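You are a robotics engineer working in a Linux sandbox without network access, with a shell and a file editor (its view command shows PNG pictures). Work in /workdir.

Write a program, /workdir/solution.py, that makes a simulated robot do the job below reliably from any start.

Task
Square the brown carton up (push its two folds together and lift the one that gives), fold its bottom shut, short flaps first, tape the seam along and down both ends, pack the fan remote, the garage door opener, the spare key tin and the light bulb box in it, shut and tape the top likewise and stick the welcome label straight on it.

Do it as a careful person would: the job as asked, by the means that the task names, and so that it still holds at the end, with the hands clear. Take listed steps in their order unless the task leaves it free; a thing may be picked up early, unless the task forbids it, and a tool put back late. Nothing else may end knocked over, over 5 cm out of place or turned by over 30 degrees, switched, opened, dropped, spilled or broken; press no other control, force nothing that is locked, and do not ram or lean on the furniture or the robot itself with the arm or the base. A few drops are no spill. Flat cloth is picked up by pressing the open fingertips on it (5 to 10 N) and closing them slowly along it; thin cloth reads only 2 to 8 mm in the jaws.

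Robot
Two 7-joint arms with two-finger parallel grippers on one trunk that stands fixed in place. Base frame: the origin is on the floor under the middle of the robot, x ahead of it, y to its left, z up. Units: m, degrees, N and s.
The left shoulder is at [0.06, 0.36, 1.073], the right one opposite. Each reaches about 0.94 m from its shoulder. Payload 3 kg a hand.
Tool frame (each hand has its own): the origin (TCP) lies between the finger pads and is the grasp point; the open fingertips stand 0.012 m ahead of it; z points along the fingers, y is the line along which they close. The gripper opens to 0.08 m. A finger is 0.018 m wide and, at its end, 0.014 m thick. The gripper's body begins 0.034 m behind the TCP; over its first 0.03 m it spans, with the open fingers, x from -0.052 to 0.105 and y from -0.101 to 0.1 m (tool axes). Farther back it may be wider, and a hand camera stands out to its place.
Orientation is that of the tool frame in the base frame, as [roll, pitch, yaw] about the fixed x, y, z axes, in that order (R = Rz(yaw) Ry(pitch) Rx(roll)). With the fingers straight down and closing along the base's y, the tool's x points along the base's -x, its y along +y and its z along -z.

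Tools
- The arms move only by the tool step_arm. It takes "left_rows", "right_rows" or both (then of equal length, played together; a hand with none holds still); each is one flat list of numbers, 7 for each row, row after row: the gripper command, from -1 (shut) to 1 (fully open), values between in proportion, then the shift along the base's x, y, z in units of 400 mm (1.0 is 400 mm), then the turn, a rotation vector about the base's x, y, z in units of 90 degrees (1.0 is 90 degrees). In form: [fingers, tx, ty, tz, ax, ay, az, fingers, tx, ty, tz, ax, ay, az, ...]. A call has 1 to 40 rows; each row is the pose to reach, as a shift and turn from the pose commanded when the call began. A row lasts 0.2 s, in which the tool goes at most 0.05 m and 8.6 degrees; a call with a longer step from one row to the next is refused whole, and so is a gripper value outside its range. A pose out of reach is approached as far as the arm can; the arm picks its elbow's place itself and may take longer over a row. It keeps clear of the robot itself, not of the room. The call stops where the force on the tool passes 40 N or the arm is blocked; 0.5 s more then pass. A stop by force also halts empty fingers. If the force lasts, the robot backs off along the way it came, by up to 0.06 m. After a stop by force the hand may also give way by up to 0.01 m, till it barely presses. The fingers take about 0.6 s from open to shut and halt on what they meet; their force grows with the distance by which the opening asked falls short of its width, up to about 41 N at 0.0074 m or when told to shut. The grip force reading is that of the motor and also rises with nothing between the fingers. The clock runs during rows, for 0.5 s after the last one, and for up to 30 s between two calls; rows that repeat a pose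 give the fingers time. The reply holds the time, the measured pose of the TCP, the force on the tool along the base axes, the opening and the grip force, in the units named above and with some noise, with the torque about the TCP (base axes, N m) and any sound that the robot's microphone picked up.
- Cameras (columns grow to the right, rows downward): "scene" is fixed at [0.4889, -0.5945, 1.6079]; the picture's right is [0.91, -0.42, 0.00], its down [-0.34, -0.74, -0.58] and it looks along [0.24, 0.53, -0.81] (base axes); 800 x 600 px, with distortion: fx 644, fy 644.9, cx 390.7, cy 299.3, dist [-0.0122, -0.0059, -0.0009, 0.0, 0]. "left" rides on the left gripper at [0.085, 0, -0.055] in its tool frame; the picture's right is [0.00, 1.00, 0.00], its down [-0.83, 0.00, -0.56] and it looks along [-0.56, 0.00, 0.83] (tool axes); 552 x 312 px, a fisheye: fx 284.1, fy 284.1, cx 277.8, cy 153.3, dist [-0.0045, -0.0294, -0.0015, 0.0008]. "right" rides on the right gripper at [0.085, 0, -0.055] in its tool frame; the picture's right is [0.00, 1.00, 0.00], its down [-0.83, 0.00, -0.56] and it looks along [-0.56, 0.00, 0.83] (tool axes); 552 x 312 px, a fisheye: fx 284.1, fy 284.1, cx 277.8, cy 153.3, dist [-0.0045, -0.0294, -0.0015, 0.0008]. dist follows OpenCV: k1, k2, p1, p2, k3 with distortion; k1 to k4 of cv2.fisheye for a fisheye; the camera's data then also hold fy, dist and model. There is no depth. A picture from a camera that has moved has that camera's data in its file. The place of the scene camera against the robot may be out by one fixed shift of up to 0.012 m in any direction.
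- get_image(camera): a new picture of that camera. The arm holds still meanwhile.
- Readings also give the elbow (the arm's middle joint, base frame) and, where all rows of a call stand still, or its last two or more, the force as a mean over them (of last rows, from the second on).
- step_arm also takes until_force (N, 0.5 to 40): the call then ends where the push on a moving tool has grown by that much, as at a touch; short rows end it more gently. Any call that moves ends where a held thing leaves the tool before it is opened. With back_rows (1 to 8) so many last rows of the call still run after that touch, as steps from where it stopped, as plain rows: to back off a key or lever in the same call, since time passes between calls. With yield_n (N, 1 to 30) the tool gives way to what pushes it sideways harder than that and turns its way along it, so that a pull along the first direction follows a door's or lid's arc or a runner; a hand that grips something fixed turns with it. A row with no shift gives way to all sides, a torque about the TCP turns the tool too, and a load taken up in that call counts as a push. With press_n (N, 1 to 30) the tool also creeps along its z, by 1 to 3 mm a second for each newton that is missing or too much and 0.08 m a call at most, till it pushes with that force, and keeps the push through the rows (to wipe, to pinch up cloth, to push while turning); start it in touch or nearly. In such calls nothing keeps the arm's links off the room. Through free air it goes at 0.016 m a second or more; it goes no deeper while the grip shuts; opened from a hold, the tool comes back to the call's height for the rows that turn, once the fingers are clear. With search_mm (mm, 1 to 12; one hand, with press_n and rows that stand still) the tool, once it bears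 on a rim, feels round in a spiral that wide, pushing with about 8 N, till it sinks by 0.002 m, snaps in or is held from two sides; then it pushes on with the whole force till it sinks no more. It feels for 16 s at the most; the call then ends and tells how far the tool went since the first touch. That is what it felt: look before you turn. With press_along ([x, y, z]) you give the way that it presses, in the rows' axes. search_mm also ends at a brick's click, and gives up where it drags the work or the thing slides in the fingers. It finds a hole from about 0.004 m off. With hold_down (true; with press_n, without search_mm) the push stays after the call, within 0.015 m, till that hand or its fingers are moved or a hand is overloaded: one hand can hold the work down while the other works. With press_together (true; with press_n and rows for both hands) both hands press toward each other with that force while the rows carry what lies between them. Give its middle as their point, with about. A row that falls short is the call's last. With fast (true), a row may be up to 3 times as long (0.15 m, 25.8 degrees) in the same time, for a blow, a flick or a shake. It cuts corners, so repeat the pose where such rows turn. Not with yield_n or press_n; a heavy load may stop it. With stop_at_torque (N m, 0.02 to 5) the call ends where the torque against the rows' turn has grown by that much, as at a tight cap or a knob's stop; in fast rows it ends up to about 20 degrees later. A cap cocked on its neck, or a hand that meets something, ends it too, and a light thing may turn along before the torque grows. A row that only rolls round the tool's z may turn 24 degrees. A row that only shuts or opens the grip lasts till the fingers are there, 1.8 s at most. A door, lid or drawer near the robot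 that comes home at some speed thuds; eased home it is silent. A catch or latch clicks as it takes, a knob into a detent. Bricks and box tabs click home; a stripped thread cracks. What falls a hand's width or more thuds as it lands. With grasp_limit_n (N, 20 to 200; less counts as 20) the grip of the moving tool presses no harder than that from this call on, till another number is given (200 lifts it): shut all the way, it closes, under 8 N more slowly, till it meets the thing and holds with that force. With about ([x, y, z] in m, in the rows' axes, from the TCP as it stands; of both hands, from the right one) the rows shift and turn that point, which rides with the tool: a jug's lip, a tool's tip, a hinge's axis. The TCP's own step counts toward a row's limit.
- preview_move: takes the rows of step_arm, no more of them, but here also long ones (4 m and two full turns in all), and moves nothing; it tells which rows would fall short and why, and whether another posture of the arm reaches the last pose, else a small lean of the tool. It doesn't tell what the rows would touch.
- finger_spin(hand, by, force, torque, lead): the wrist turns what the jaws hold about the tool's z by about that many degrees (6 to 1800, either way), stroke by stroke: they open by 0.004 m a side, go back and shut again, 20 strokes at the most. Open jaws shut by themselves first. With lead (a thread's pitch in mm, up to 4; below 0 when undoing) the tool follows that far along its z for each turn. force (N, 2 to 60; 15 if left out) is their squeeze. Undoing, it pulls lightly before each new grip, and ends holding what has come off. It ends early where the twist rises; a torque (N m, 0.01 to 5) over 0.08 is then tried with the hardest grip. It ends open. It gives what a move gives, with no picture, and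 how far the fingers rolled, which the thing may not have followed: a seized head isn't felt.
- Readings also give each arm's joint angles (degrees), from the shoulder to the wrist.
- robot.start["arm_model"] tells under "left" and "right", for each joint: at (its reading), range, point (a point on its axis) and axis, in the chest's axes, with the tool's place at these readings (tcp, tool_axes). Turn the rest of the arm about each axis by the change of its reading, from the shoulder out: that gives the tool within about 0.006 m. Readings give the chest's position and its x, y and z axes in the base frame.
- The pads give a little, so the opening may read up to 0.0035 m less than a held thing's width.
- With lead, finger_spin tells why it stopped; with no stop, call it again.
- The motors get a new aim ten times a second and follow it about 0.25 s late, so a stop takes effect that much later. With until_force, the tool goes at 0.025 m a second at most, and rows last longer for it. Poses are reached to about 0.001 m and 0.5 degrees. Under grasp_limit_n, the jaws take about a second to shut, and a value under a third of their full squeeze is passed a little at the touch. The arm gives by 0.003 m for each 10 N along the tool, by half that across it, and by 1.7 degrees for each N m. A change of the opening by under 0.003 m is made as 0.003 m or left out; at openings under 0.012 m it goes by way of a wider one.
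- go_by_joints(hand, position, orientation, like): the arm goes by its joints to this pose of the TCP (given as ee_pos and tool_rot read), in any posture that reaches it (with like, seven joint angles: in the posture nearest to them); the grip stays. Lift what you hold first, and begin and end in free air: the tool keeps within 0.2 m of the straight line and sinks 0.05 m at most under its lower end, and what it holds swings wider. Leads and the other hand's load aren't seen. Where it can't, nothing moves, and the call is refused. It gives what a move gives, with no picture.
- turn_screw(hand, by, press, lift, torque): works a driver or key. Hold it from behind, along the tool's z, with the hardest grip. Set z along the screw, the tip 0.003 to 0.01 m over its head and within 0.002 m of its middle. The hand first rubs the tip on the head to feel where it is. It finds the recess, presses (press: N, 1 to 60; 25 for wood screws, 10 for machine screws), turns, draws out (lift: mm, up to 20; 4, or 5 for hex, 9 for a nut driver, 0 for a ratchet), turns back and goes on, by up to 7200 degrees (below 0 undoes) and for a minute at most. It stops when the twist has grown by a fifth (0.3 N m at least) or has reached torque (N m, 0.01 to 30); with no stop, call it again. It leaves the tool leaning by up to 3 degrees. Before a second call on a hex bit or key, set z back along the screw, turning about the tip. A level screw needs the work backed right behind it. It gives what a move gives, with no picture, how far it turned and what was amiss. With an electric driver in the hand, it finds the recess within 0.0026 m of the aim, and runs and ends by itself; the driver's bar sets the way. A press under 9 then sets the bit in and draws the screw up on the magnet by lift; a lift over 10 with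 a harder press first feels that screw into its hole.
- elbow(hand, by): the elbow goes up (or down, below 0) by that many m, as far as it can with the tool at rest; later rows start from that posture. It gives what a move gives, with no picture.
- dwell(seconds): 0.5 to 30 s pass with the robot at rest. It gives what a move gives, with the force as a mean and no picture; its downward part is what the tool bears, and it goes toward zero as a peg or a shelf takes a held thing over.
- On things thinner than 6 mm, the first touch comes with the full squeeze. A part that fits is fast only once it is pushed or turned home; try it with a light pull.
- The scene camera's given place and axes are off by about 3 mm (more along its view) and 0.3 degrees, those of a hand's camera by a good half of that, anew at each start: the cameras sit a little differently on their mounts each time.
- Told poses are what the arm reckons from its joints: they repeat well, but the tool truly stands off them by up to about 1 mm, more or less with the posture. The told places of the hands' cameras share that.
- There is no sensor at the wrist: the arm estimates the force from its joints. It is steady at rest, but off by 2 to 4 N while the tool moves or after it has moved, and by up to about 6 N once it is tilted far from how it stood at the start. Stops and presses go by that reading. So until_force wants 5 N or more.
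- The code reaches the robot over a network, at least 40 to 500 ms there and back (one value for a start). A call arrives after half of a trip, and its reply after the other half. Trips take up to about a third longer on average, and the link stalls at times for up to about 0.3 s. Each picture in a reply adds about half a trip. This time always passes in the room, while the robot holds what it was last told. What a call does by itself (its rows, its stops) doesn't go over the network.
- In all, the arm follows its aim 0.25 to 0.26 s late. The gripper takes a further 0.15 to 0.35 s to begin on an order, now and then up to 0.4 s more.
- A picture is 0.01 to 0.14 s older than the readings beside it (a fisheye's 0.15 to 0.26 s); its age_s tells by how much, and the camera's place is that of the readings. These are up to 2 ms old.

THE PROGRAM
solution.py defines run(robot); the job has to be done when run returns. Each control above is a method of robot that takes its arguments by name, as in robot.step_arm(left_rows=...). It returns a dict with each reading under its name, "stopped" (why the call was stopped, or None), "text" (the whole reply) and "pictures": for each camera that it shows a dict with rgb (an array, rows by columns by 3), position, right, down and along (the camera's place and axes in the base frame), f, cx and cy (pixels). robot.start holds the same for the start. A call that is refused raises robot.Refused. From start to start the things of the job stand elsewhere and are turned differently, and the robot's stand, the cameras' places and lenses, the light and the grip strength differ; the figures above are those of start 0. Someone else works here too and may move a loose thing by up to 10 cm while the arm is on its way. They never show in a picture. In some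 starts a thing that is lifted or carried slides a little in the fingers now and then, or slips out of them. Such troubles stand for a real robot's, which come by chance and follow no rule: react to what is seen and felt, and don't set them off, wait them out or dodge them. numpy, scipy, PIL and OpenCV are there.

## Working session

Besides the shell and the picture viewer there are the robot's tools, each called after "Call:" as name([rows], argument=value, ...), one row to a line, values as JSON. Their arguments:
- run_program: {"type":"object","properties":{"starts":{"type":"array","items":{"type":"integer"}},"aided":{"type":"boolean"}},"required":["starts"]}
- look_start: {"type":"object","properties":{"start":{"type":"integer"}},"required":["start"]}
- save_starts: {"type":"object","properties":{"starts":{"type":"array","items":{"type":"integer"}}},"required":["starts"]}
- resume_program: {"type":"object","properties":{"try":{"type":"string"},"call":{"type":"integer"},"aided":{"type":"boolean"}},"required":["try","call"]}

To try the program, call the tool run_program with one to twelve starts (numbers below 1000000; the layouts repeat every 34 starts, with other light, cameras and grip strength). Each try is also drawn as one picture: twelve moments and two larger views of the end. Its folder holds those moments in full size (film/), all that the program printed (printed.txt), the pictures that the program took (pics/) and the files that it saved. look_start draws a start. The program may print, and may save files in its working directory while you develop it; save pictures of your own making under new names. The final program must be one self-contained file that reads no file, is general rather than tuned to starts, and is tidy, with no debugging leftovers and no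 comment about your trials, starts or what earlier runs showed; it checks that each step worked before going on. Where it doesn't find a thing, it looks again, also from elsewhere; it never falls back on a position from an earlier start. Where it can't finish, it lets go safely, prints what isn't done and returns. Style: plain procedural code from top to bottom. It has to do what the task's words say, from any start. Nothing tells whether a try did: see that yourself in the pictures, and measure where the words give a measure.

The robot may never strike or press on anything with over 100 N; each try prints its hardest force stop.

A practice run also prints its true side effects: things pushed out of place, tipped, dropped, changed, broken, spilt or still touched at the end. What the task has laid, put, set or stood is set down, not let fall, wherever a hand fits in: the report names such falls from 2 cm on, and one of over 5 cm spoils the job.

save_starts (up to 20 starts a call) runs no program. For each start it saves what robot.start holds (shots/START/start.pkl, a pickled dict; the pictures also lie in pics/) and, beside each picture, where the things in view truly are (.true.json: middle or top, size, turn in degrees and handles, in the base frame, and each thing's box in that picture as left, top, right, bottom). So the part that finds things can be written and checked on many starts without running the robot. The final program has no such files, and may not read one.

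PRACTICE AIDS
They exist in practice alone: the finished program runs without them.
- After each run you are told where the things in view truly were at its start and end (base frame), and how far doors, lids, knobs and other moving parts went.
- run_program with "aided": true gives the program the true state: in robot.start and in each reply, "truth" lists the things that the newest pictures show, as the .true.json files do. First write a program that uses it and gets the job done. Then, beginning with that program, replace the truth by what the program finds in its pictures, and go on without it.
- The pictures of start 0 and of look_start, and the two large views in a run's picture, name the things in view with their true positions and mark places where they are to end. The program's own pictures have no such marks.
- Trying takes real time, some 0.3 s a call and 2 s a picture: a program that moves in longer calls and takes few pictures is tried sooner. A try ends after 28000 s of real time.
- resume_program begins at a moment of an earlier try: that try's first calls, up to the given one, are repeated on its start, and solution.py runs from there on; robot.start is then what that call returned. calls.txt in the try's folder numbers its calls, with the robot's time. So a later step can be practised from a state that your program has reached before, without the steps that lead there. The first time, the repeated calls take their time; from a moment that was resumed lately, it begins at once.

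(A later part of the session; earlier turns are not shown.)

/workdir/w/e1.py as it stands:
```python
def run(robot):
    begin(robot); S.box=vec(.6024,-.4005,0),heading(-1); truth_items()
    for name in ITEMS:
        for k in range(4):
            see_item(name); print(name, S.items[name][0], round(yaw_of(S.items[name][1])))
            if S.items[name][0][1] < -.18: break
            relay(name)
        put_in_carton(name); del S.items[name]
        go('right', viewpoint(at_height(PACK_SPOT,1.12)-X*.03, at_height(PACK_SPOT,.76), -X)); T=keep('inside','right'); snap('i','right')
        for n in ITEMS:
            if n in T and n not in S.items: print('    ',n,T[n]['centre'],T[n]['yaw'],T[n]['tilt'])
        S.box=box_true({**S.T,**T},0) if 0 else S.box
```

View /workdir/w/t.png

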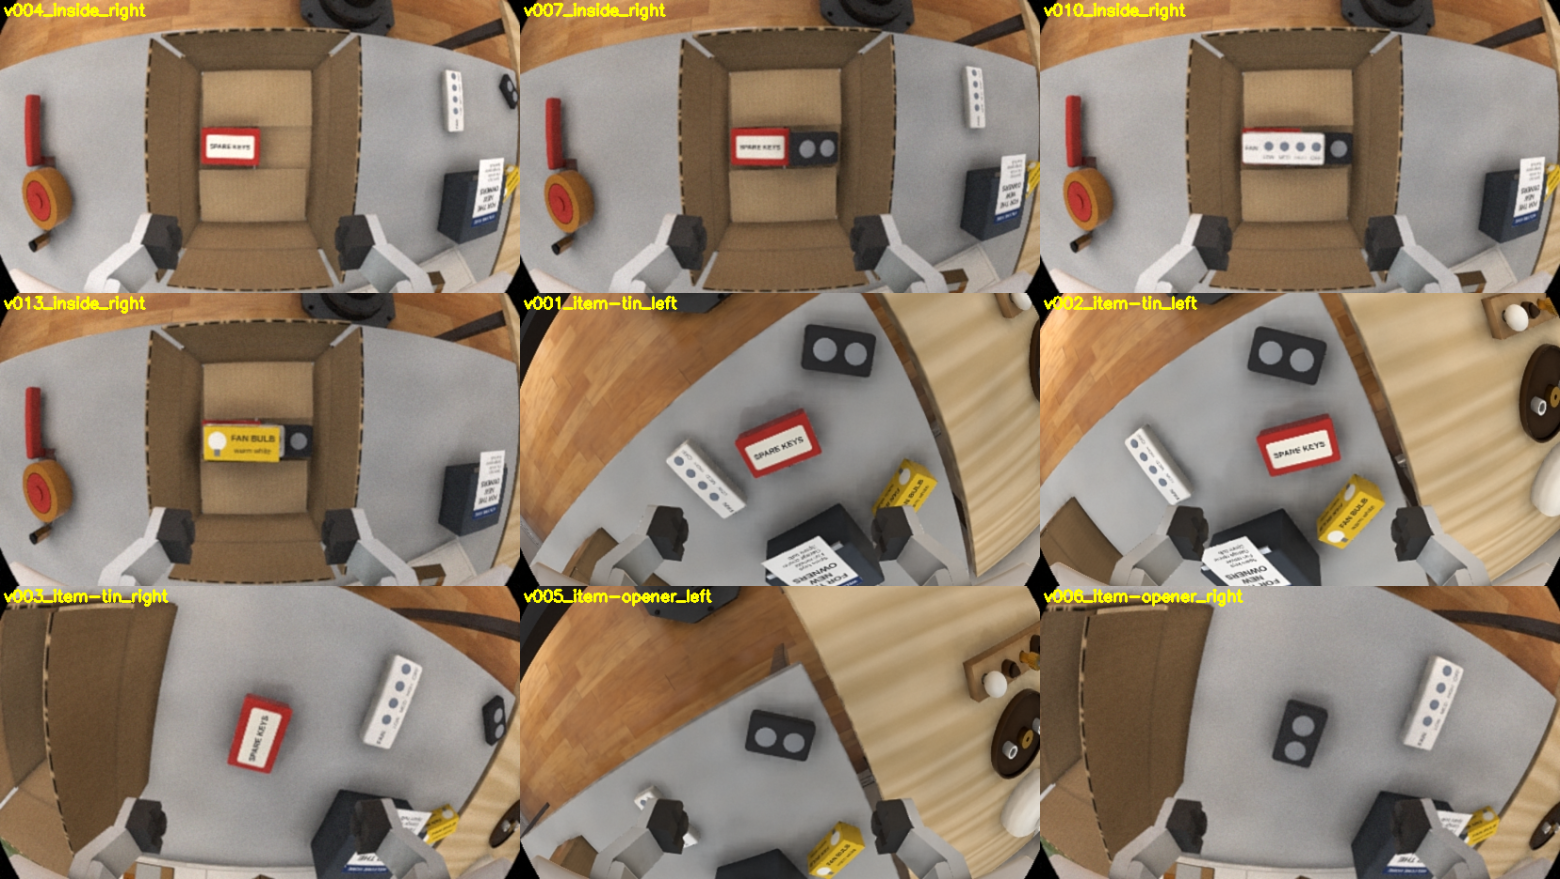

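```bash
cd /workdir; ls; ls w; cat w/mk.sh; wc -l w/p*.py w/dw.py w/e1.py
```

```text
pics
runs
shots
solution.py
start0
w
b.png
dev.py
dw.py
e1.py
e_flip.py
e_long.py
e_prep.py
e_short.py
e_short2.py
geo.py
k1.py
k2.py
k3.py
k4.py
kin.py
lib0.py
lib1.py
lib2.py
m0.png
m1.png
m2.png
mk.sh
mont.py
off.py
p1_base.py
p3_carton.py
p4_pack.py
pv.py
t.png
v.sh
#!/bin/bash
cd /workdir/w; parts=$(ls p[0-9]_*.py)
if [ "$1" = final ]; then for f in $parts; do cat $f; [ $f != $(echo $parts | awk '{print $NF}') ] && printf '\n\n'; done > ../solution.py; else cat $parts dw.py ${1:-e1.py} > ../solution.py; fi
python -m pyflakes ../solution.py 2>/dev/null | grep -v redefinition | head; python -c "import ast;ast.parse(open('/workdir/solution.py').read())"
  236 w/p1_base.py
  360 w/p3_carton.py
  172 w/p4_pack.py
   16 w/pv.py
   90 w/dw.py
   12 w/e1.py
  886 total
```

```bash
cd /workdir/w; cat p1_base.py
```

```text
"""Square, tape, pack, shut and label a carton with two arms."""
import itertools
import math
from types import SimpleNamespace

import cv2
import numpy as np
from scipy.optimize import least_squares
from scipy.spatial.transform import Rotation

# ---------------------------------------------------------------- geometry

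X, Y, UP = np.eye(3)
HANDS = ("left", "right")
TABLE = 0.74
TIP = 0.012                     # fingertips ahead of the TCP

S = SimpleNamespace()           # the robot, its last reading and what is known of the scene


class Failed(Exception):
    """A step could not be done."""


def need(condition, trouble):
    if not condition:
        raise Failed(trouble)


def vec(*v):
    return np.array(v, float)


def unit(v):
    return np.asarray(v, float) / np.linalg.norm(v)


def sin(degrees):
    return np.sin(np.radians(degrees))


def cos(degrees):
    return np.cos(np.radians(degrees))


def wrap(degrees, period=360):
    return (degrees + period / 2) % period - period / 2


def rot(axis, degrees):
    return Rotation.from_rotvec(unit(axis) * math.radians(degrees)).as_matrix()


def angle_between(R1, R2):
    return math.degrees(Rotation.from_matrix(R1 @ R2.T).magnitude())


def heading(yaw):
    return vec(cos(yaw), sin(yaw), 0)


def yaw_of(v):
    return math.degrees(math.atan2(v[1], v[0]))


def left_of(v):
    return np.cross(UP, v)


def at_height(p, z):
    return vec(p[0], p[1], z)


def frame(z, x):
    """Tool orientation with the fingers along z and the camera toward x."""
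    z = unit(z)
    x = unit(x - z * (x @ z))
    return np.column_stack([x, np.cross(z, x), z])


def lean(toward, degrees):
    """Straight down, swung by so many degrees toward a level direction."""
    return -UP * cos(degrees) + toward * sin(degrees)


DOWN = frame(-UP, -X)


# ---------------------------------------------------------------- motion

def pose(hand):
    R = Rotation.from_euler("xyz", S.reading[hand + "_tool_rot"], degrees=True).as_matrix()
    return vec(*S.reading[hand + "_ee_pos"]), R


def force(hand):
    return vec(*S.reading[hand + "_force"])


def width(hand):
    return S.reading[hand + "_grip_width"]


def note(reading):
    S.reading = reading
    S.heard += " ".join(line for line in reading["text"].splitlines() if line.startswith("heard"))


def rows_through(ways, step, turn):
    """Cut the hands' waypoints (place, orientation, opening; None keeps it) into rows played together."""
    rows = {hand: [] for hand in ways}
    last = {hand: (*S.aim[hand], S.opening[hand]) for hand in ways}
    for i in range(max(len(way) for way in ways.values())):
        legs, count = {}, 1
        for hand, way in ways.items():
            given = (*way[min(i, len(way) - 1)], None, None)
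            p, R, opening = (old if new is None else new for old, new in zip(last[hand], given))
            shift, swing = p - last[hand][0], Rotation.from_matrix(R @ last[hand][1].T).as_rotvec()
            legs[hand] = shift, swing, opening
            count = max(count, np.linalg.norm(shift) / step, math.degrees(np.linalg.norm(swing)) / turn)
        count = math.ceil(count - 1e-6)
        for hand, (shift, swing, opening) in legs.items():
            p, R, _ = last[hand]
            rows[hand] += [(p + shift * k / count, Rotation.from_rotvec(swing * k / count).as_matrix() @ R, opening)
                           for k in range(1, count + 1)]
            last[hand] = rows[hand][-1]
    return rows


def move(left=None, right=None, step=0.04, turn=8.0, hold=0, touch=(), may_stop=False, **options):
    """Take the hands through their waypoints. A stop or falling short fails, or with may_stop gives False.

    The hands named in touch end pressing on something, so their aim stays beyond where they stand.
    """
    ways = {hand: way for hand, way in zip(HANDS, (left, right)) if way}
    rows = {hand: r + r[-1:] * hold for hand, r in rows_through(ways, step, turn).items()}
    first, total = 0, len(next(iter(rows.values())))
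    while first < total:
        end = min(total, first + 40)
        for hand in ways:
            end = next((k for k in range(first, end) if angle_between(rows[hand][k][1], S.aim[hand][1]) > 165), end)
        for hand in ways:
            p0, R0 = S.aim[hand]
            options[hand + "_rows"] = [
                float(v) for p, R, opening in rows[hand][first:end]
                for v in (min(1, opening / 0.04 - 1), *(p - p0) / 0.4,
                          *Rotation.from_matrix(R @ R0.T).as_rotvec() / (math.pi / 2))]
        note(S.robot.step_arm(**options))
        arrived = not S.reading["stopped"]
        for hand in ways:
            p, R, S.opening[hand] = rows[hand][end - 1]
            here = pose(hand)
            if "press_n" in options:
                p = here[0]
            if np.linalg.norm(here[0] - p) > 0.025 or angle_between(here[1], R) > 7:
                arrived = False
            S.aim[hand] = (p, R) if arrived and hand in touch else here
        if not arrived:
            need(may_stop, f"a move of the {' and the '.join(ways)} hand ended early ({S.reading['stopped'] or 'out of reach'})")
            return False
        first = end
    return True


def go(hand, *waypoints, touch=False, **options):
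    return move(**{hand: waypoints}, touch=(hand,) if touch else (), **options)


def shift(hand, by, **options):
    return go(hand, (S.aim[hand][0] + by,), **options)


def jaws(hand, opening, **options):
    return go(hand, (None, None, opening), **options)


def swing(hand, p, R, like):
    """Go by the joints into the posture nearest to like, or else straight."""
    yaw = yaw_of(R[:, 0])
    M = rot(UP, -yaw) @ R
    angles = [yaw_of((M[1, 1], -M[1, 2])), yaw_of((M[0, 0], -M[2, 0])), yaw]
    try:
        note(S.robot.go_by_joints(hand=hand, position=p.tolist(), orientation=angles, like=[float(q) for q in like]))
        S.aim[hand] = pose(hand)
    except S.robot.Refused:
        go(hand, (p, R))


def wait(seconds):
    note(S.robot.dwell(seconds=seconds))


def begin(robot):
    S.robot, S.heard = robot, ""
    note(robot.start)
    S.aim = {hand: pose(hand) for hand in HANDS}
    S.opening = {hand: width(hand) for hand in HANDS}


# ---------------------------------------------------------------- cameras

CAMERA_PLACE = vec(0.085, 0, -0.055)
CAMERA_AXES = np.column_stack([Y, unit([-0.827, 0, -0.562]), unit([-0.562, 0, 0.827])])


def viewpoint(eye, target, up):
    """Tool pose that puts the hand's camera at eye, looking at target, the picture's top toward up."""
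    along = unit(target - eye)
    down = unit(along * (up @ along) - up)
    R = np.column_stack([np.cross(down, along), down, along]) @ CAMERA_AXES.T
    return eye - R @ CAMERA_PLACE, R


def picture(camera):
    return S.robot.get_image(camera=camera)["pictures"][camera]


def project(view, points):
    """Pixels of points in the base frame; far outside the picture where the camera can't see them."""
    d = np.asarray(points, float) - view["position"]
    x, y, z = d @ view["right"], d @ view["down"], d @ view["along"]
    k = view["dist"]
    if view["model"] == "fisheye":
        r = np.maximum(np.hypot(x, y), 1e-9)
        t = np.arctan2(r, z)
        scale = t * np.polyval([*k[::-1], 1], t * t) / r
        u, v, unseen = x * scale, y * scale, t > 1.15
    else:
        a, b = x / np.maximum(z, 1e-6), y / np.maximum(z, 1e-6)
        r2 = np.minimum(a * a + b * b, 1.2)
        scale = np.polyval([k[4], k[1], k[0], 1], r2)
        u = a * scale + 2 * k[2] * a * b + k[3] * (r2 + 2 * a * a)
        v = b * scale + 2 * k[3] * a * b + k[2] * (r2 + 2 * b * b)
        unseen = r2 >= 1.2
    pixels = np.stack([view["cx"] + view["f"] * u, view["cy"] + view["fy"] * v], -1)
    return np.where(np.asarray(unseen)[..., None], -1000.0, pixels)
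```

```bash
cd /workdir/w; cat p3_carton.py
```

```text
# ---------------------------------------------------------------- hands

SHOULDER = {"left": vec(0.06, 0.36, 1.073), "right": vec(0.06, -0.36, 1.073)}
SIDE = {"left": 1, "right": -1}
UPRIGHT_POSTURE = {"left": (25, 5, 5, 120, 0, 60, 0), "right": (25, 5, 5, 120, 0, 60, 0)}
POINTING_POSTURE = (60, 35, 10, 110, -112, 85, -45)
TAPING_POSTURE = (-10, 35, 10, 90, 80, 90, 60)


def wrist_for(hand, p, camera):
    """The last joint's angle with the fingers down at p and the camera toward the given direction."""
    return wrap(SIDE[hand] * (yaw_of(camera) - 180 - yaw_of(p - SHOULDER[hand])) + 45) - 45


def easier(hand, p, axis):
    """Of the two directions of an axis, the one for the camera that is farther from the wrist's stops."""
    return min((axis, -axis), key=lambda camera: abs(wrist_for(hand, p, camera) + 45))


def way_to(hand, p, R, height):
    """Waypoints for a roughly downward hand to a pose, over the given height, the wrist turning its free way."""
    p0, R0 = S.aim[hand]
    high = max(height, min(p0[2], p[2]))
    a, b = at_height(p0, max(high, p0[2])), at_height(p, max(high, p[2]))
    twist = SIDE[hand] * (wrist_for(hand, b, R[:, 0]) - wrist_for(hand, a, R0[:, 0]))
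    twist += yaw_of(b - SHOULDER[hand]) - yaw_of(a - SHOULDER[hand])
    middle = [((a + b) / 2, rot(UP, twist / 2) @ R0)] if abs(twist) > 120 and R0[2, 2] < -0.7 else []
    return [(a, R0), *middle, (b, R), (p, R)]


def reach(hand, p, R, height=1.05, opening=None):
    """Bring a roughly downward hand to a pose through free air."""
    way = way_to(hand, p, R, height)
    way[1] += (opening,)
    if not go(hand, *way, may_stop=True):
        shift(hand, UP * max(0.0, height - pose(hand)[0][2]))
        swing(hand, at_height(p, max(height, p[2])), R, (*UPRIGHT_POSTURE[hand][:6], wrist_for(hand, p, R[:, 0])))
        go(hand, (p, R, opening))


def press(hand, newtons, along, *waypoints, hold=8, **options):
    return go(hand, *(waypoints or [(None,)]), press_n=newtons, press_along=along.tolist(), hold=hold, **options)


def watch_pose(hand, centre):
    """Where a hand waits, with its camera on the carton."""
    eye = at_height(centre, 1.22) + vec(-0.19, 0.31 * SIDE[hand], 0)
    return viewpoint(eye, at_height(centre, 0.93), -UP)


def stand_back(centre, hands=HANDS):
    """Raise the hands to where they watch the carton, each in its upright posture."""
    ways = {}
    for hand in hands:
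        p, R = watch_pose(hand, centre)
        ways[hand] = [*way_to(hand, p, R, 1.08)[:-1], (p, R, 0.08)]
    move(**ways, may_stop=True)
    for hand in hands:
        p, R = watch_pose(hand, centre)
        like = (*UPRIGHT_POSTURE[hand][:6], wrist_for(hand, p, R[:, 0]))
        if np.abs(vec(*S.reading[hand + "_joint angles"]) - like).max() > 75 or np.linalg.norm(pose(hand)[0] - p) > 0.02:
            swing(hand, p, R, like)


# ---------------------------------------------------------------- tape gun

GUN_HEIGHT = 0.769
GUN_GRIP = (-0.04, -0.0175)     # on the handle, along and across the gun from its middle
ROLLER = vec(-0.1825, -0.0335, 0)   # in the tool frame
ROLLER_RADIUS = 0.012


def gun_grip(centre, nose):
    return at_height(centre, GUN_HEIGHT) + nose * GUN_GRIP[0] + left_of(nose) * GUN_GRIP[1], frame(-UP, -nose)


def take_gun():
    for _ in range(4):
        p, R = gun_grip(*S.gun)
        reach("right", p + UP * 0.15, R, opening=0.08)
        S.gun = see_gun()
        p, R = gun_grip(*S.gun)
        if go("right", (p + UP * 0.06, R, 0.06), (p, R), step=0.02, may_stop=True):
            jaws("right", 0)
            if 0.018 < width("right") < 0.026 and shift("right", UP * 0.06, step=0.015, may_stop=True):
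                return
        jaws("right", 0.06)
    raise Failed("the tape gun can't be gripped")


def put_gun(centre, nose):
    p, R = gun_grip(centre, nose)
    go("right", (at_height(p, S.aim["right"][0][2]), R), (p + UP * 0.012, R))
    go("right", (p,), step=0.004, hold=1)
    jaws("right", 0.06)
    shift("right", UP * 0.1)
    S.gun = centre, nose


# ---------------------------------------------------------------- squaring

FLAT_SPOT = vec(0.60, -0.38, 0)
FOLD_SPOT = vec(0.60, -0.32, 0)
TAPE_SPOT = vec(0.605, -0.24, 0)
PACK_SPOT = vec(0.60, -0.40, 0)
GUN_SPOT = vec(0.66, -0.80, 0)


def fetch_flat():
    """Slide the flat carton under the fingertips to its spot, its folds to the left and right."""
    for _ in range(4):
        reach("right", *viewpoint(at_height(S.flat[0], 1.15) - X * 0.14, at_height(S.flat[0], TABLE), -X), opening=0.08)
        centre, along = S.flat = see_flat()
        turn = wrap(-90 - yaw_of(along))
        if np.linalg.norm(centre - FLAT_SPOT) < 0.02 and abs(turn) < 5:
            return
        R = frame(-UP, -left_of(along))
        reach("right", at_height(centre + along * 0.03, 0.775), R, height=0.9, opening=0.08)
        press("right", 10, -UP)
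        z = S.aim["right"][0][2]
        way = [(at_height(FLAT_SPOT + rot(UP, t) @ along * 0.03, z), rot(UP, t) @ R) for t in np.linspace(0, turn, 4)]
        press("right", 10, -UP, *way, hold=1, step=0.01, turn=4)
        shift("right", UP * 0.04, step=0.01)
        S.flat = FLAT_SPOT, -Y
    raise Failed("the flat carton won't slide into place")


def square_up():
    """Push the folds together, lift the right one and take the walls well past square, as they spring back."""
    centre, along = S.flat
    fold, hinge = centre - along * 0.19, centre + along * 0.03
    stop = at_height(fold - along * 0.011, TABLE + TIP + 0.0015)

    def corner(angle):
        return at_height(hinge, 0.7435) + 0.16 * (along * cos(angle) + UP * sin(angle))

    def finger_at(tip, side, tilt):
        """The right hand, wide open, with its outer (1) or inner (-1) fingertip at a point."""
        R = frame(lean(-along, tilt), -left_of(along))
        return tip - side * 0.039 * (along * cos(tilt) - UP * sin(tilt)) - R[:, 2] * TIP, R, 0.078

    def lifter(angle, gap):
        return finger_at(corner(angle) + along * gap - UP * 0.003, 1, 6)

    def presser(angle, tilt=-8, clear=0.0):
        return finger_at(corner(angle) - along * np.interp(angle, [100, 135], [0.086, 0.078]) + UP * (clear + 0.001), -1, tilt)

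    def backstop(angle):
        return (stop - along * max(0.0, 0.043 - 0.055 * cos(angle) / sin(angle)),)

    reach("left", stop - along * 0.012 + UP * 0.06, frame(-UP, -along), height=0.95, opening=0.04)
    p, R, opening = lifter(2, 0.012)
    reach("right", p + UP * 0.06, R, height=0.9, opening=opening)
    move([(stop - along * 0.012,), (stop,)], [lifter(2, 0.012), lifter(2, 0.004)], step=0.01, hold=1)
    gap, idle = 0.004, force("left")
    while (idle - force("left")) @ along < 20 and gap > -0.04:
        gap -= 0.004
        go("right", lifter(2, gap), step=0.003, touch=True)
    angles = [*range(4, 20, 2), *range(20, 101, 4)]
    move([backstop(a) for a in angles], [lifter(a, np.interp(a, [8, 30], [gap, -0.010])) for a in angles],
         step=0.008, touch=HANDS)
    go("right", presser(100, 6), presser(100), step=0.004, turn=4, touch=True)
    aside = backstop(100)[0] - along * 0.015
    go("left", (aside + UP * 0.01,), (aside + UP * 0.12 - along * 0.02,), (at_height(fold - along * 0.24, 1.04),))
    go("right", *(presser(a) for a in range(103, 120, 3)), step=0.008, touch=True)
    go("right", *(presser(a) for a in range(121, 134, 3)), step=0.008, touch=True)
    wait(8)
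    go("right", *(presser(a, clear=0.006 + (133 - a) * 0.0007) for a in range(128, 90, -6)), step=0.012)
    shift("right", UP * 0.08)
    S.tube = hinge - along * 0.108, along


# ---------------------------------------------------------------- turning the carton over

HALF_LENGTH, HALF_WIDTH = 0.11375, 0.0835
FLAP = 0.082
BOTTOM_RIM, TOP_RIM = 0.922, 0.843      # height of the long flaps' creases, with that face up


def roll(grip, half, across, angle, to):
    """Clamp the carton between both hands at grip, roll it a quarter turn away about that line and set it down."""
    def hands(point, turn, out):
        poses = []
        for hand in HANDS:
            R = rot(across, turn) @ frame(-SIDE[hand] * across, UP) @ rot(Y, -15)
            poses.append((point + SIDE[hand] * across * (half + out + 0.0015) - R[:, 2] * TIP, R, 0.04))
        return poses

    def both(*stations, **options):
        return move(*zip(*(hands(*station) for station in stations)), **options)

    both((grip + UP * 0.1, angle, 0.06), (grip, angle, 0.03))
    both((grip, angle, -0.005), step=0.006, hold=1, touch=HANDS)
    both((at_height(grip, 0.955), angle, -0.005), (at_height(to, 0.955), angle + 90, -0.005),
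         (to + UP * 0.008, angle + 90, -0.005), step=0.02, turn=6, touch=HANDS)
    both((to, angle + 90, -0.005), step=0.004, hold=1, touch=HANDS)
    both((to, angle + 90, 0.012), (to + UP * 0.08, min(angle + 90, 20), 0.05), step=0.015)


def stand_tube_up():
    centre, along = S.tube
    away = left_of(along)
    roll(at_height(centre - away * 0.015, 0.864), HALF_LENGTH, -along, -35, at_height(FOLD_SPOT + away * 0.04, 0.886))


def turn_over():
    centre, along = S.box
    across = left_of(along)
    roll(at_height(centre - along * 0.04, 0.894), HALF_WIDTH, across, -45, at_height(PACK_SPOT + along * 0.05, 0.894))
    roll(at_height(PACK_SPOT - along * 0.005, 0.894), HALF_WIDTH, across, -90, at_height(PACK_SPOT + along * 0.04, 0.825))


# ---------------------------------------------------------------- flaps

def fold_short_flaps(rim):
    """With the seam across, push both short flaps in and bend each far down, so that it springs back to level."""
    centre, along = S.box
    toward_robot = -left_of(along)

    def finger(hand, fold, up=0.0, back=0.0):
        inward = along * SIDE[hand]
        dip = np.interp(fold, [0, 60, 115, 170], [55, 50, 45, 82])
        rise = inward * sin(dip) + UP * cos(dip)
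        R = frame(inward * cos(dip) - UP * sin(dip), toward_robot * cos(27) - rise * sin(27))
        flap, outside = inward * sin(fold) + UP * cos(fold), UP * sin(fold) - inward * cos(fold)
        thickness = 0.002 + 0.009 * abs(R[:, 0] @ outside) + 0.014 * abs(R[:, 1] @ outside)
        tip = (at_height(centre - inward * (0.112 + back), rim - 0.004 + up) - toward_robot * 0.01
               + flap * np.interp(fold, [0, 90, 115], [0.06, 0.04, 0.035]) + outside * thickness)
        return tip - R[:, 2] * TIP, R, 0.0

    def both(*stations, **options):
        return move(*([finger(hand, *station) for station in stations] for hand in HANDS), **options)

    both((0, 0.06, 0.08), (0, 0, 0.02))
    both(*((fold,) for fold in range(5, 116, 10)), step=0.01, touch=HANDS)
    for hand in HANDS:
        go(hand, *(finger(hand, fold) for fold in np.linspace(115, 162, 8)), step=0.005, turn=5, touch=True)
        wait(6)
        go(hand, *(finger(hand, fold) for fold in np.linspace(162, 115, 6)), step=0.01, touch=True)
    both((100,), (85,), (85, 0.13), step=0.02)


def turn_box(rim, spot, yaw):
    """Pinch a standing long flap from above and slide the carton to a spot, its seam along yaw (0 or -90)."""
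    centre, along = S.box

    def pinch(share, up=0.0):
        seam = rot(UP, share * wrap(yaw - yaw_of(along))) @ along
        return at_height(centre + (spot - centre) * share - left_of(seam) * 0.0815, rim + 0.066 + up), frame(-UP, -seam)

    reach("right", *pinch(0, 0.06), height=rim + 0.16, opening=0.05)
    go("right", pinch(0), step=0.02)
    jaws("right", 0)
    go("right", *map(pinch, np.linspace(0, 1, 15)[1:]), turn=6)
    jaws("right", 0.04)
    shift("right", UP * 0.09)


def crease_long_flaps(rim):
    """With the seam ahead, pinch each long flap from its near end and bend it over until it stays half shut."""
    centre, along = S.box
    across, ahead = left_of(along), frame(along, UP)

    def pinch(side, fold, out=0.0):
        bent = rot(along, side * fold)
        return at_height(centre + side * across * 0.0815 - along * (0.097 + out), rim) + bent @ UP * 0.07, bent @ ahead

    swing("left", at_height(centre - along * 0.15 + across * 0.3, 1.12), ahead, POINTING_POSTURE)
    for side in (1, -1):
        go("left", (*pinch(side, 0, 0.05), 0.04), pinch(side, 0), step=0.025)
        jaws("left", 0)
        go("left", *(pinch(side, fold) for fold in np.linspace(0, 72, 11)[1:]), hold=1, touch=True)
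        wait(6)
        go("left", *(pinch(side, fold) for fold in (64, 56, 48, 42)))
        jaws("left", 0.02)
        go("left", pinch(side, 42, 0.05))
    go("left", (at_height(centre - along * 0.15, rim + 0.16),), (at_height(centre - along * 0.15 + across * 0.3, 1.15), ahead))
    swing("left", *watch_pose("left", centre), UPRIGHT_POSTURE["left"])


# ---------------------------------------------------------------- taping

def hold_flaps_shut(top):
    centre, along = S.box
    R = frame(lean(along, 35), along)
    p = at_height(centre - along * 0.055, top + 0.002) - R[:, 2] * TIP
    reach("left", p + UP * 0.1, R, height=top + 0.15, opening=0.08)
    go("left", (p + UP * 0.012,), step=0.015, touch=True); rb('down', 'left')
    jaws("left", 0.028, touch=True)
    go("left", (p,), step=0.005, touch=True)
    press("left", 20, -UP, hold_down=True); rb('shut', 'left')


def hold_box_down(hand, top, ahead):
    """Press on the shut carton beside its long edge, so that it can't slide."""
    centre, along = S.box
    outward = SIDE[hand] * left_of(along)
    R = frame(lean(-outward, 35), outward)
    p = at_height(centre + along * ahead + outward * 0.064, top + 0.012) - R[:, 2] * TIP
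    go(hand, (p + outward * 0.12 + UP * 0.1, R, 0.04), (p + outward * 0.02 + UP * 0.03,), (p,))
    press(hand, 25, -UP, hold_down=True); rb('held', hand); qq()


def tape_seam(top):
    """Roll the tape up the far end, along the seam and down the near end, and cut it."""
    centre, along = S.box
    across, roller = left_of(along), ROLLER.copy()

    def gun(place, tilt):
        R = frame(across, UP) @ rot(UP, -tilt)
        return place - R @ roller, R

    def roller_place():
        p, R = pose("right")
        return p + R @ roller

    def round_edge(edge, radius, bearings, tilts):
        return [gun(edge + radius * (UP * cos(b) + along * sin(b)), t) for b, t in zip(bearings, tilts)]

    far = at_height(centre + along * HALF_LENGTH, top)
    start = far + along * (ROLLER_RADIUS + 0.01) - UP * 0.055
    poised = gun(at_height(start - across * 0.24 - along * 0.13, 0.88), 0)
    go("right", (at_height(S.aim["right"][0], 0.95),), (poised[0] - across * 0.06,), poised); qq()
    hold_flaps_shut(top)
    go("right", gun(start - across * 0.15 + UP * 0.02, 0), gun(start - across * 0.05, 0), gun(start, 0)); rb('pre'); qq()
    press("right", 8, -along, hold=20, touch=True); rb('wall'); snap('wall')
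    off = (roller_place() - far) @ along - ROLLER_RADIUS; print('far off', off, 'aim', (S.aim['right'][0] + S.aim['right'][1] @ roller - far) @ along)
    far = far + along * off
    go("right", gun(far + along * 0.006 - UP * 0.055, 0), gun(far + along * 0.006 - UP * 0.02, 0), step=0.005, touch=True); rb('up')
    go("right", *round_edge(far, 0.007, range(90, -1, -18), [0] * 6), gun(far - along * 0.012 + UP * 0.008, 0), step=0.005, touch=True); rb('top')
    press("right", 9, -UP, touch=True); rb('top')
    off = roller_place()[2] - top - ROLLER_RADIUS; print('top off', off, 'aim', (S.aim['right'][0] + S.aim['right'][1] @ roller - far)[2])
    roller[0] -= off
    go("right", gun(far - along * 0.05 + UP * 0.009, 0), step=0.008, touch=True); rb('5cm'); snap('t5', 'left')
    shift("left", UP * 0.07)
    shift("left", across * 0.15)
    hold_box_down("left", top, -0.03); snap('side', 'left')
    near = far - along * 2 * HALF_LENGTH
    go("right", gun(far - along * 0.14 + UP * 0.008, 20), gun(near + along * 0.008 + UP * 0.008, 45), step=0.008, turn=4, touch=True); rb('near'); qq(); snap('near', 'left')
    go("right", *round_edge(near - UP * 0.006, 0.0155, range(-10, -91, -20), range(47, 60, 3)),
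       gun(near - along * 0.0155 - UP * 0.014, 60), step=0.005, turn=4, hold=1, touch=True); rb('round'); qq()
    press("right", 6, along, touch=True); rb('wall')
    p, R = S.aim["right"]
    end = at_height(p + R @ roller, top - 0.058); print('near off', (roller_place() - near) @ along + ROLLER_RADIUS, (end - near) @ along)
    press("right", 6, along, gun(end, 60), step=0.004, hold=2, touch=True); rb('down'); qq()
    p, R = S.aim["right"]
    end = p + R @ roller + along * 0.001
    S.heard = ""
    for tilt in (48, 40, 35, 30, 25):
        if "snap" not in S.heard:
            go("right", gun(end, tilt), step=0.005, turn=4, hold=1, touch=True); rb(tilt)
    shift("right", -along * 0.035, step=0.005)
    shift("left", UP * 0.06)
    go("right", gun(end - along * 0.04 - across * 0.15 + UP * 0.05, 30), poised, (poised[0] - across * 0.06, DOWN)); qq()


def return_gun(centre, nose):
    p, R = gun_grip(centre, nose)
    go("right", (at_height(p, 0.95), R)); qq()
    put_gun(centre, nose)
```

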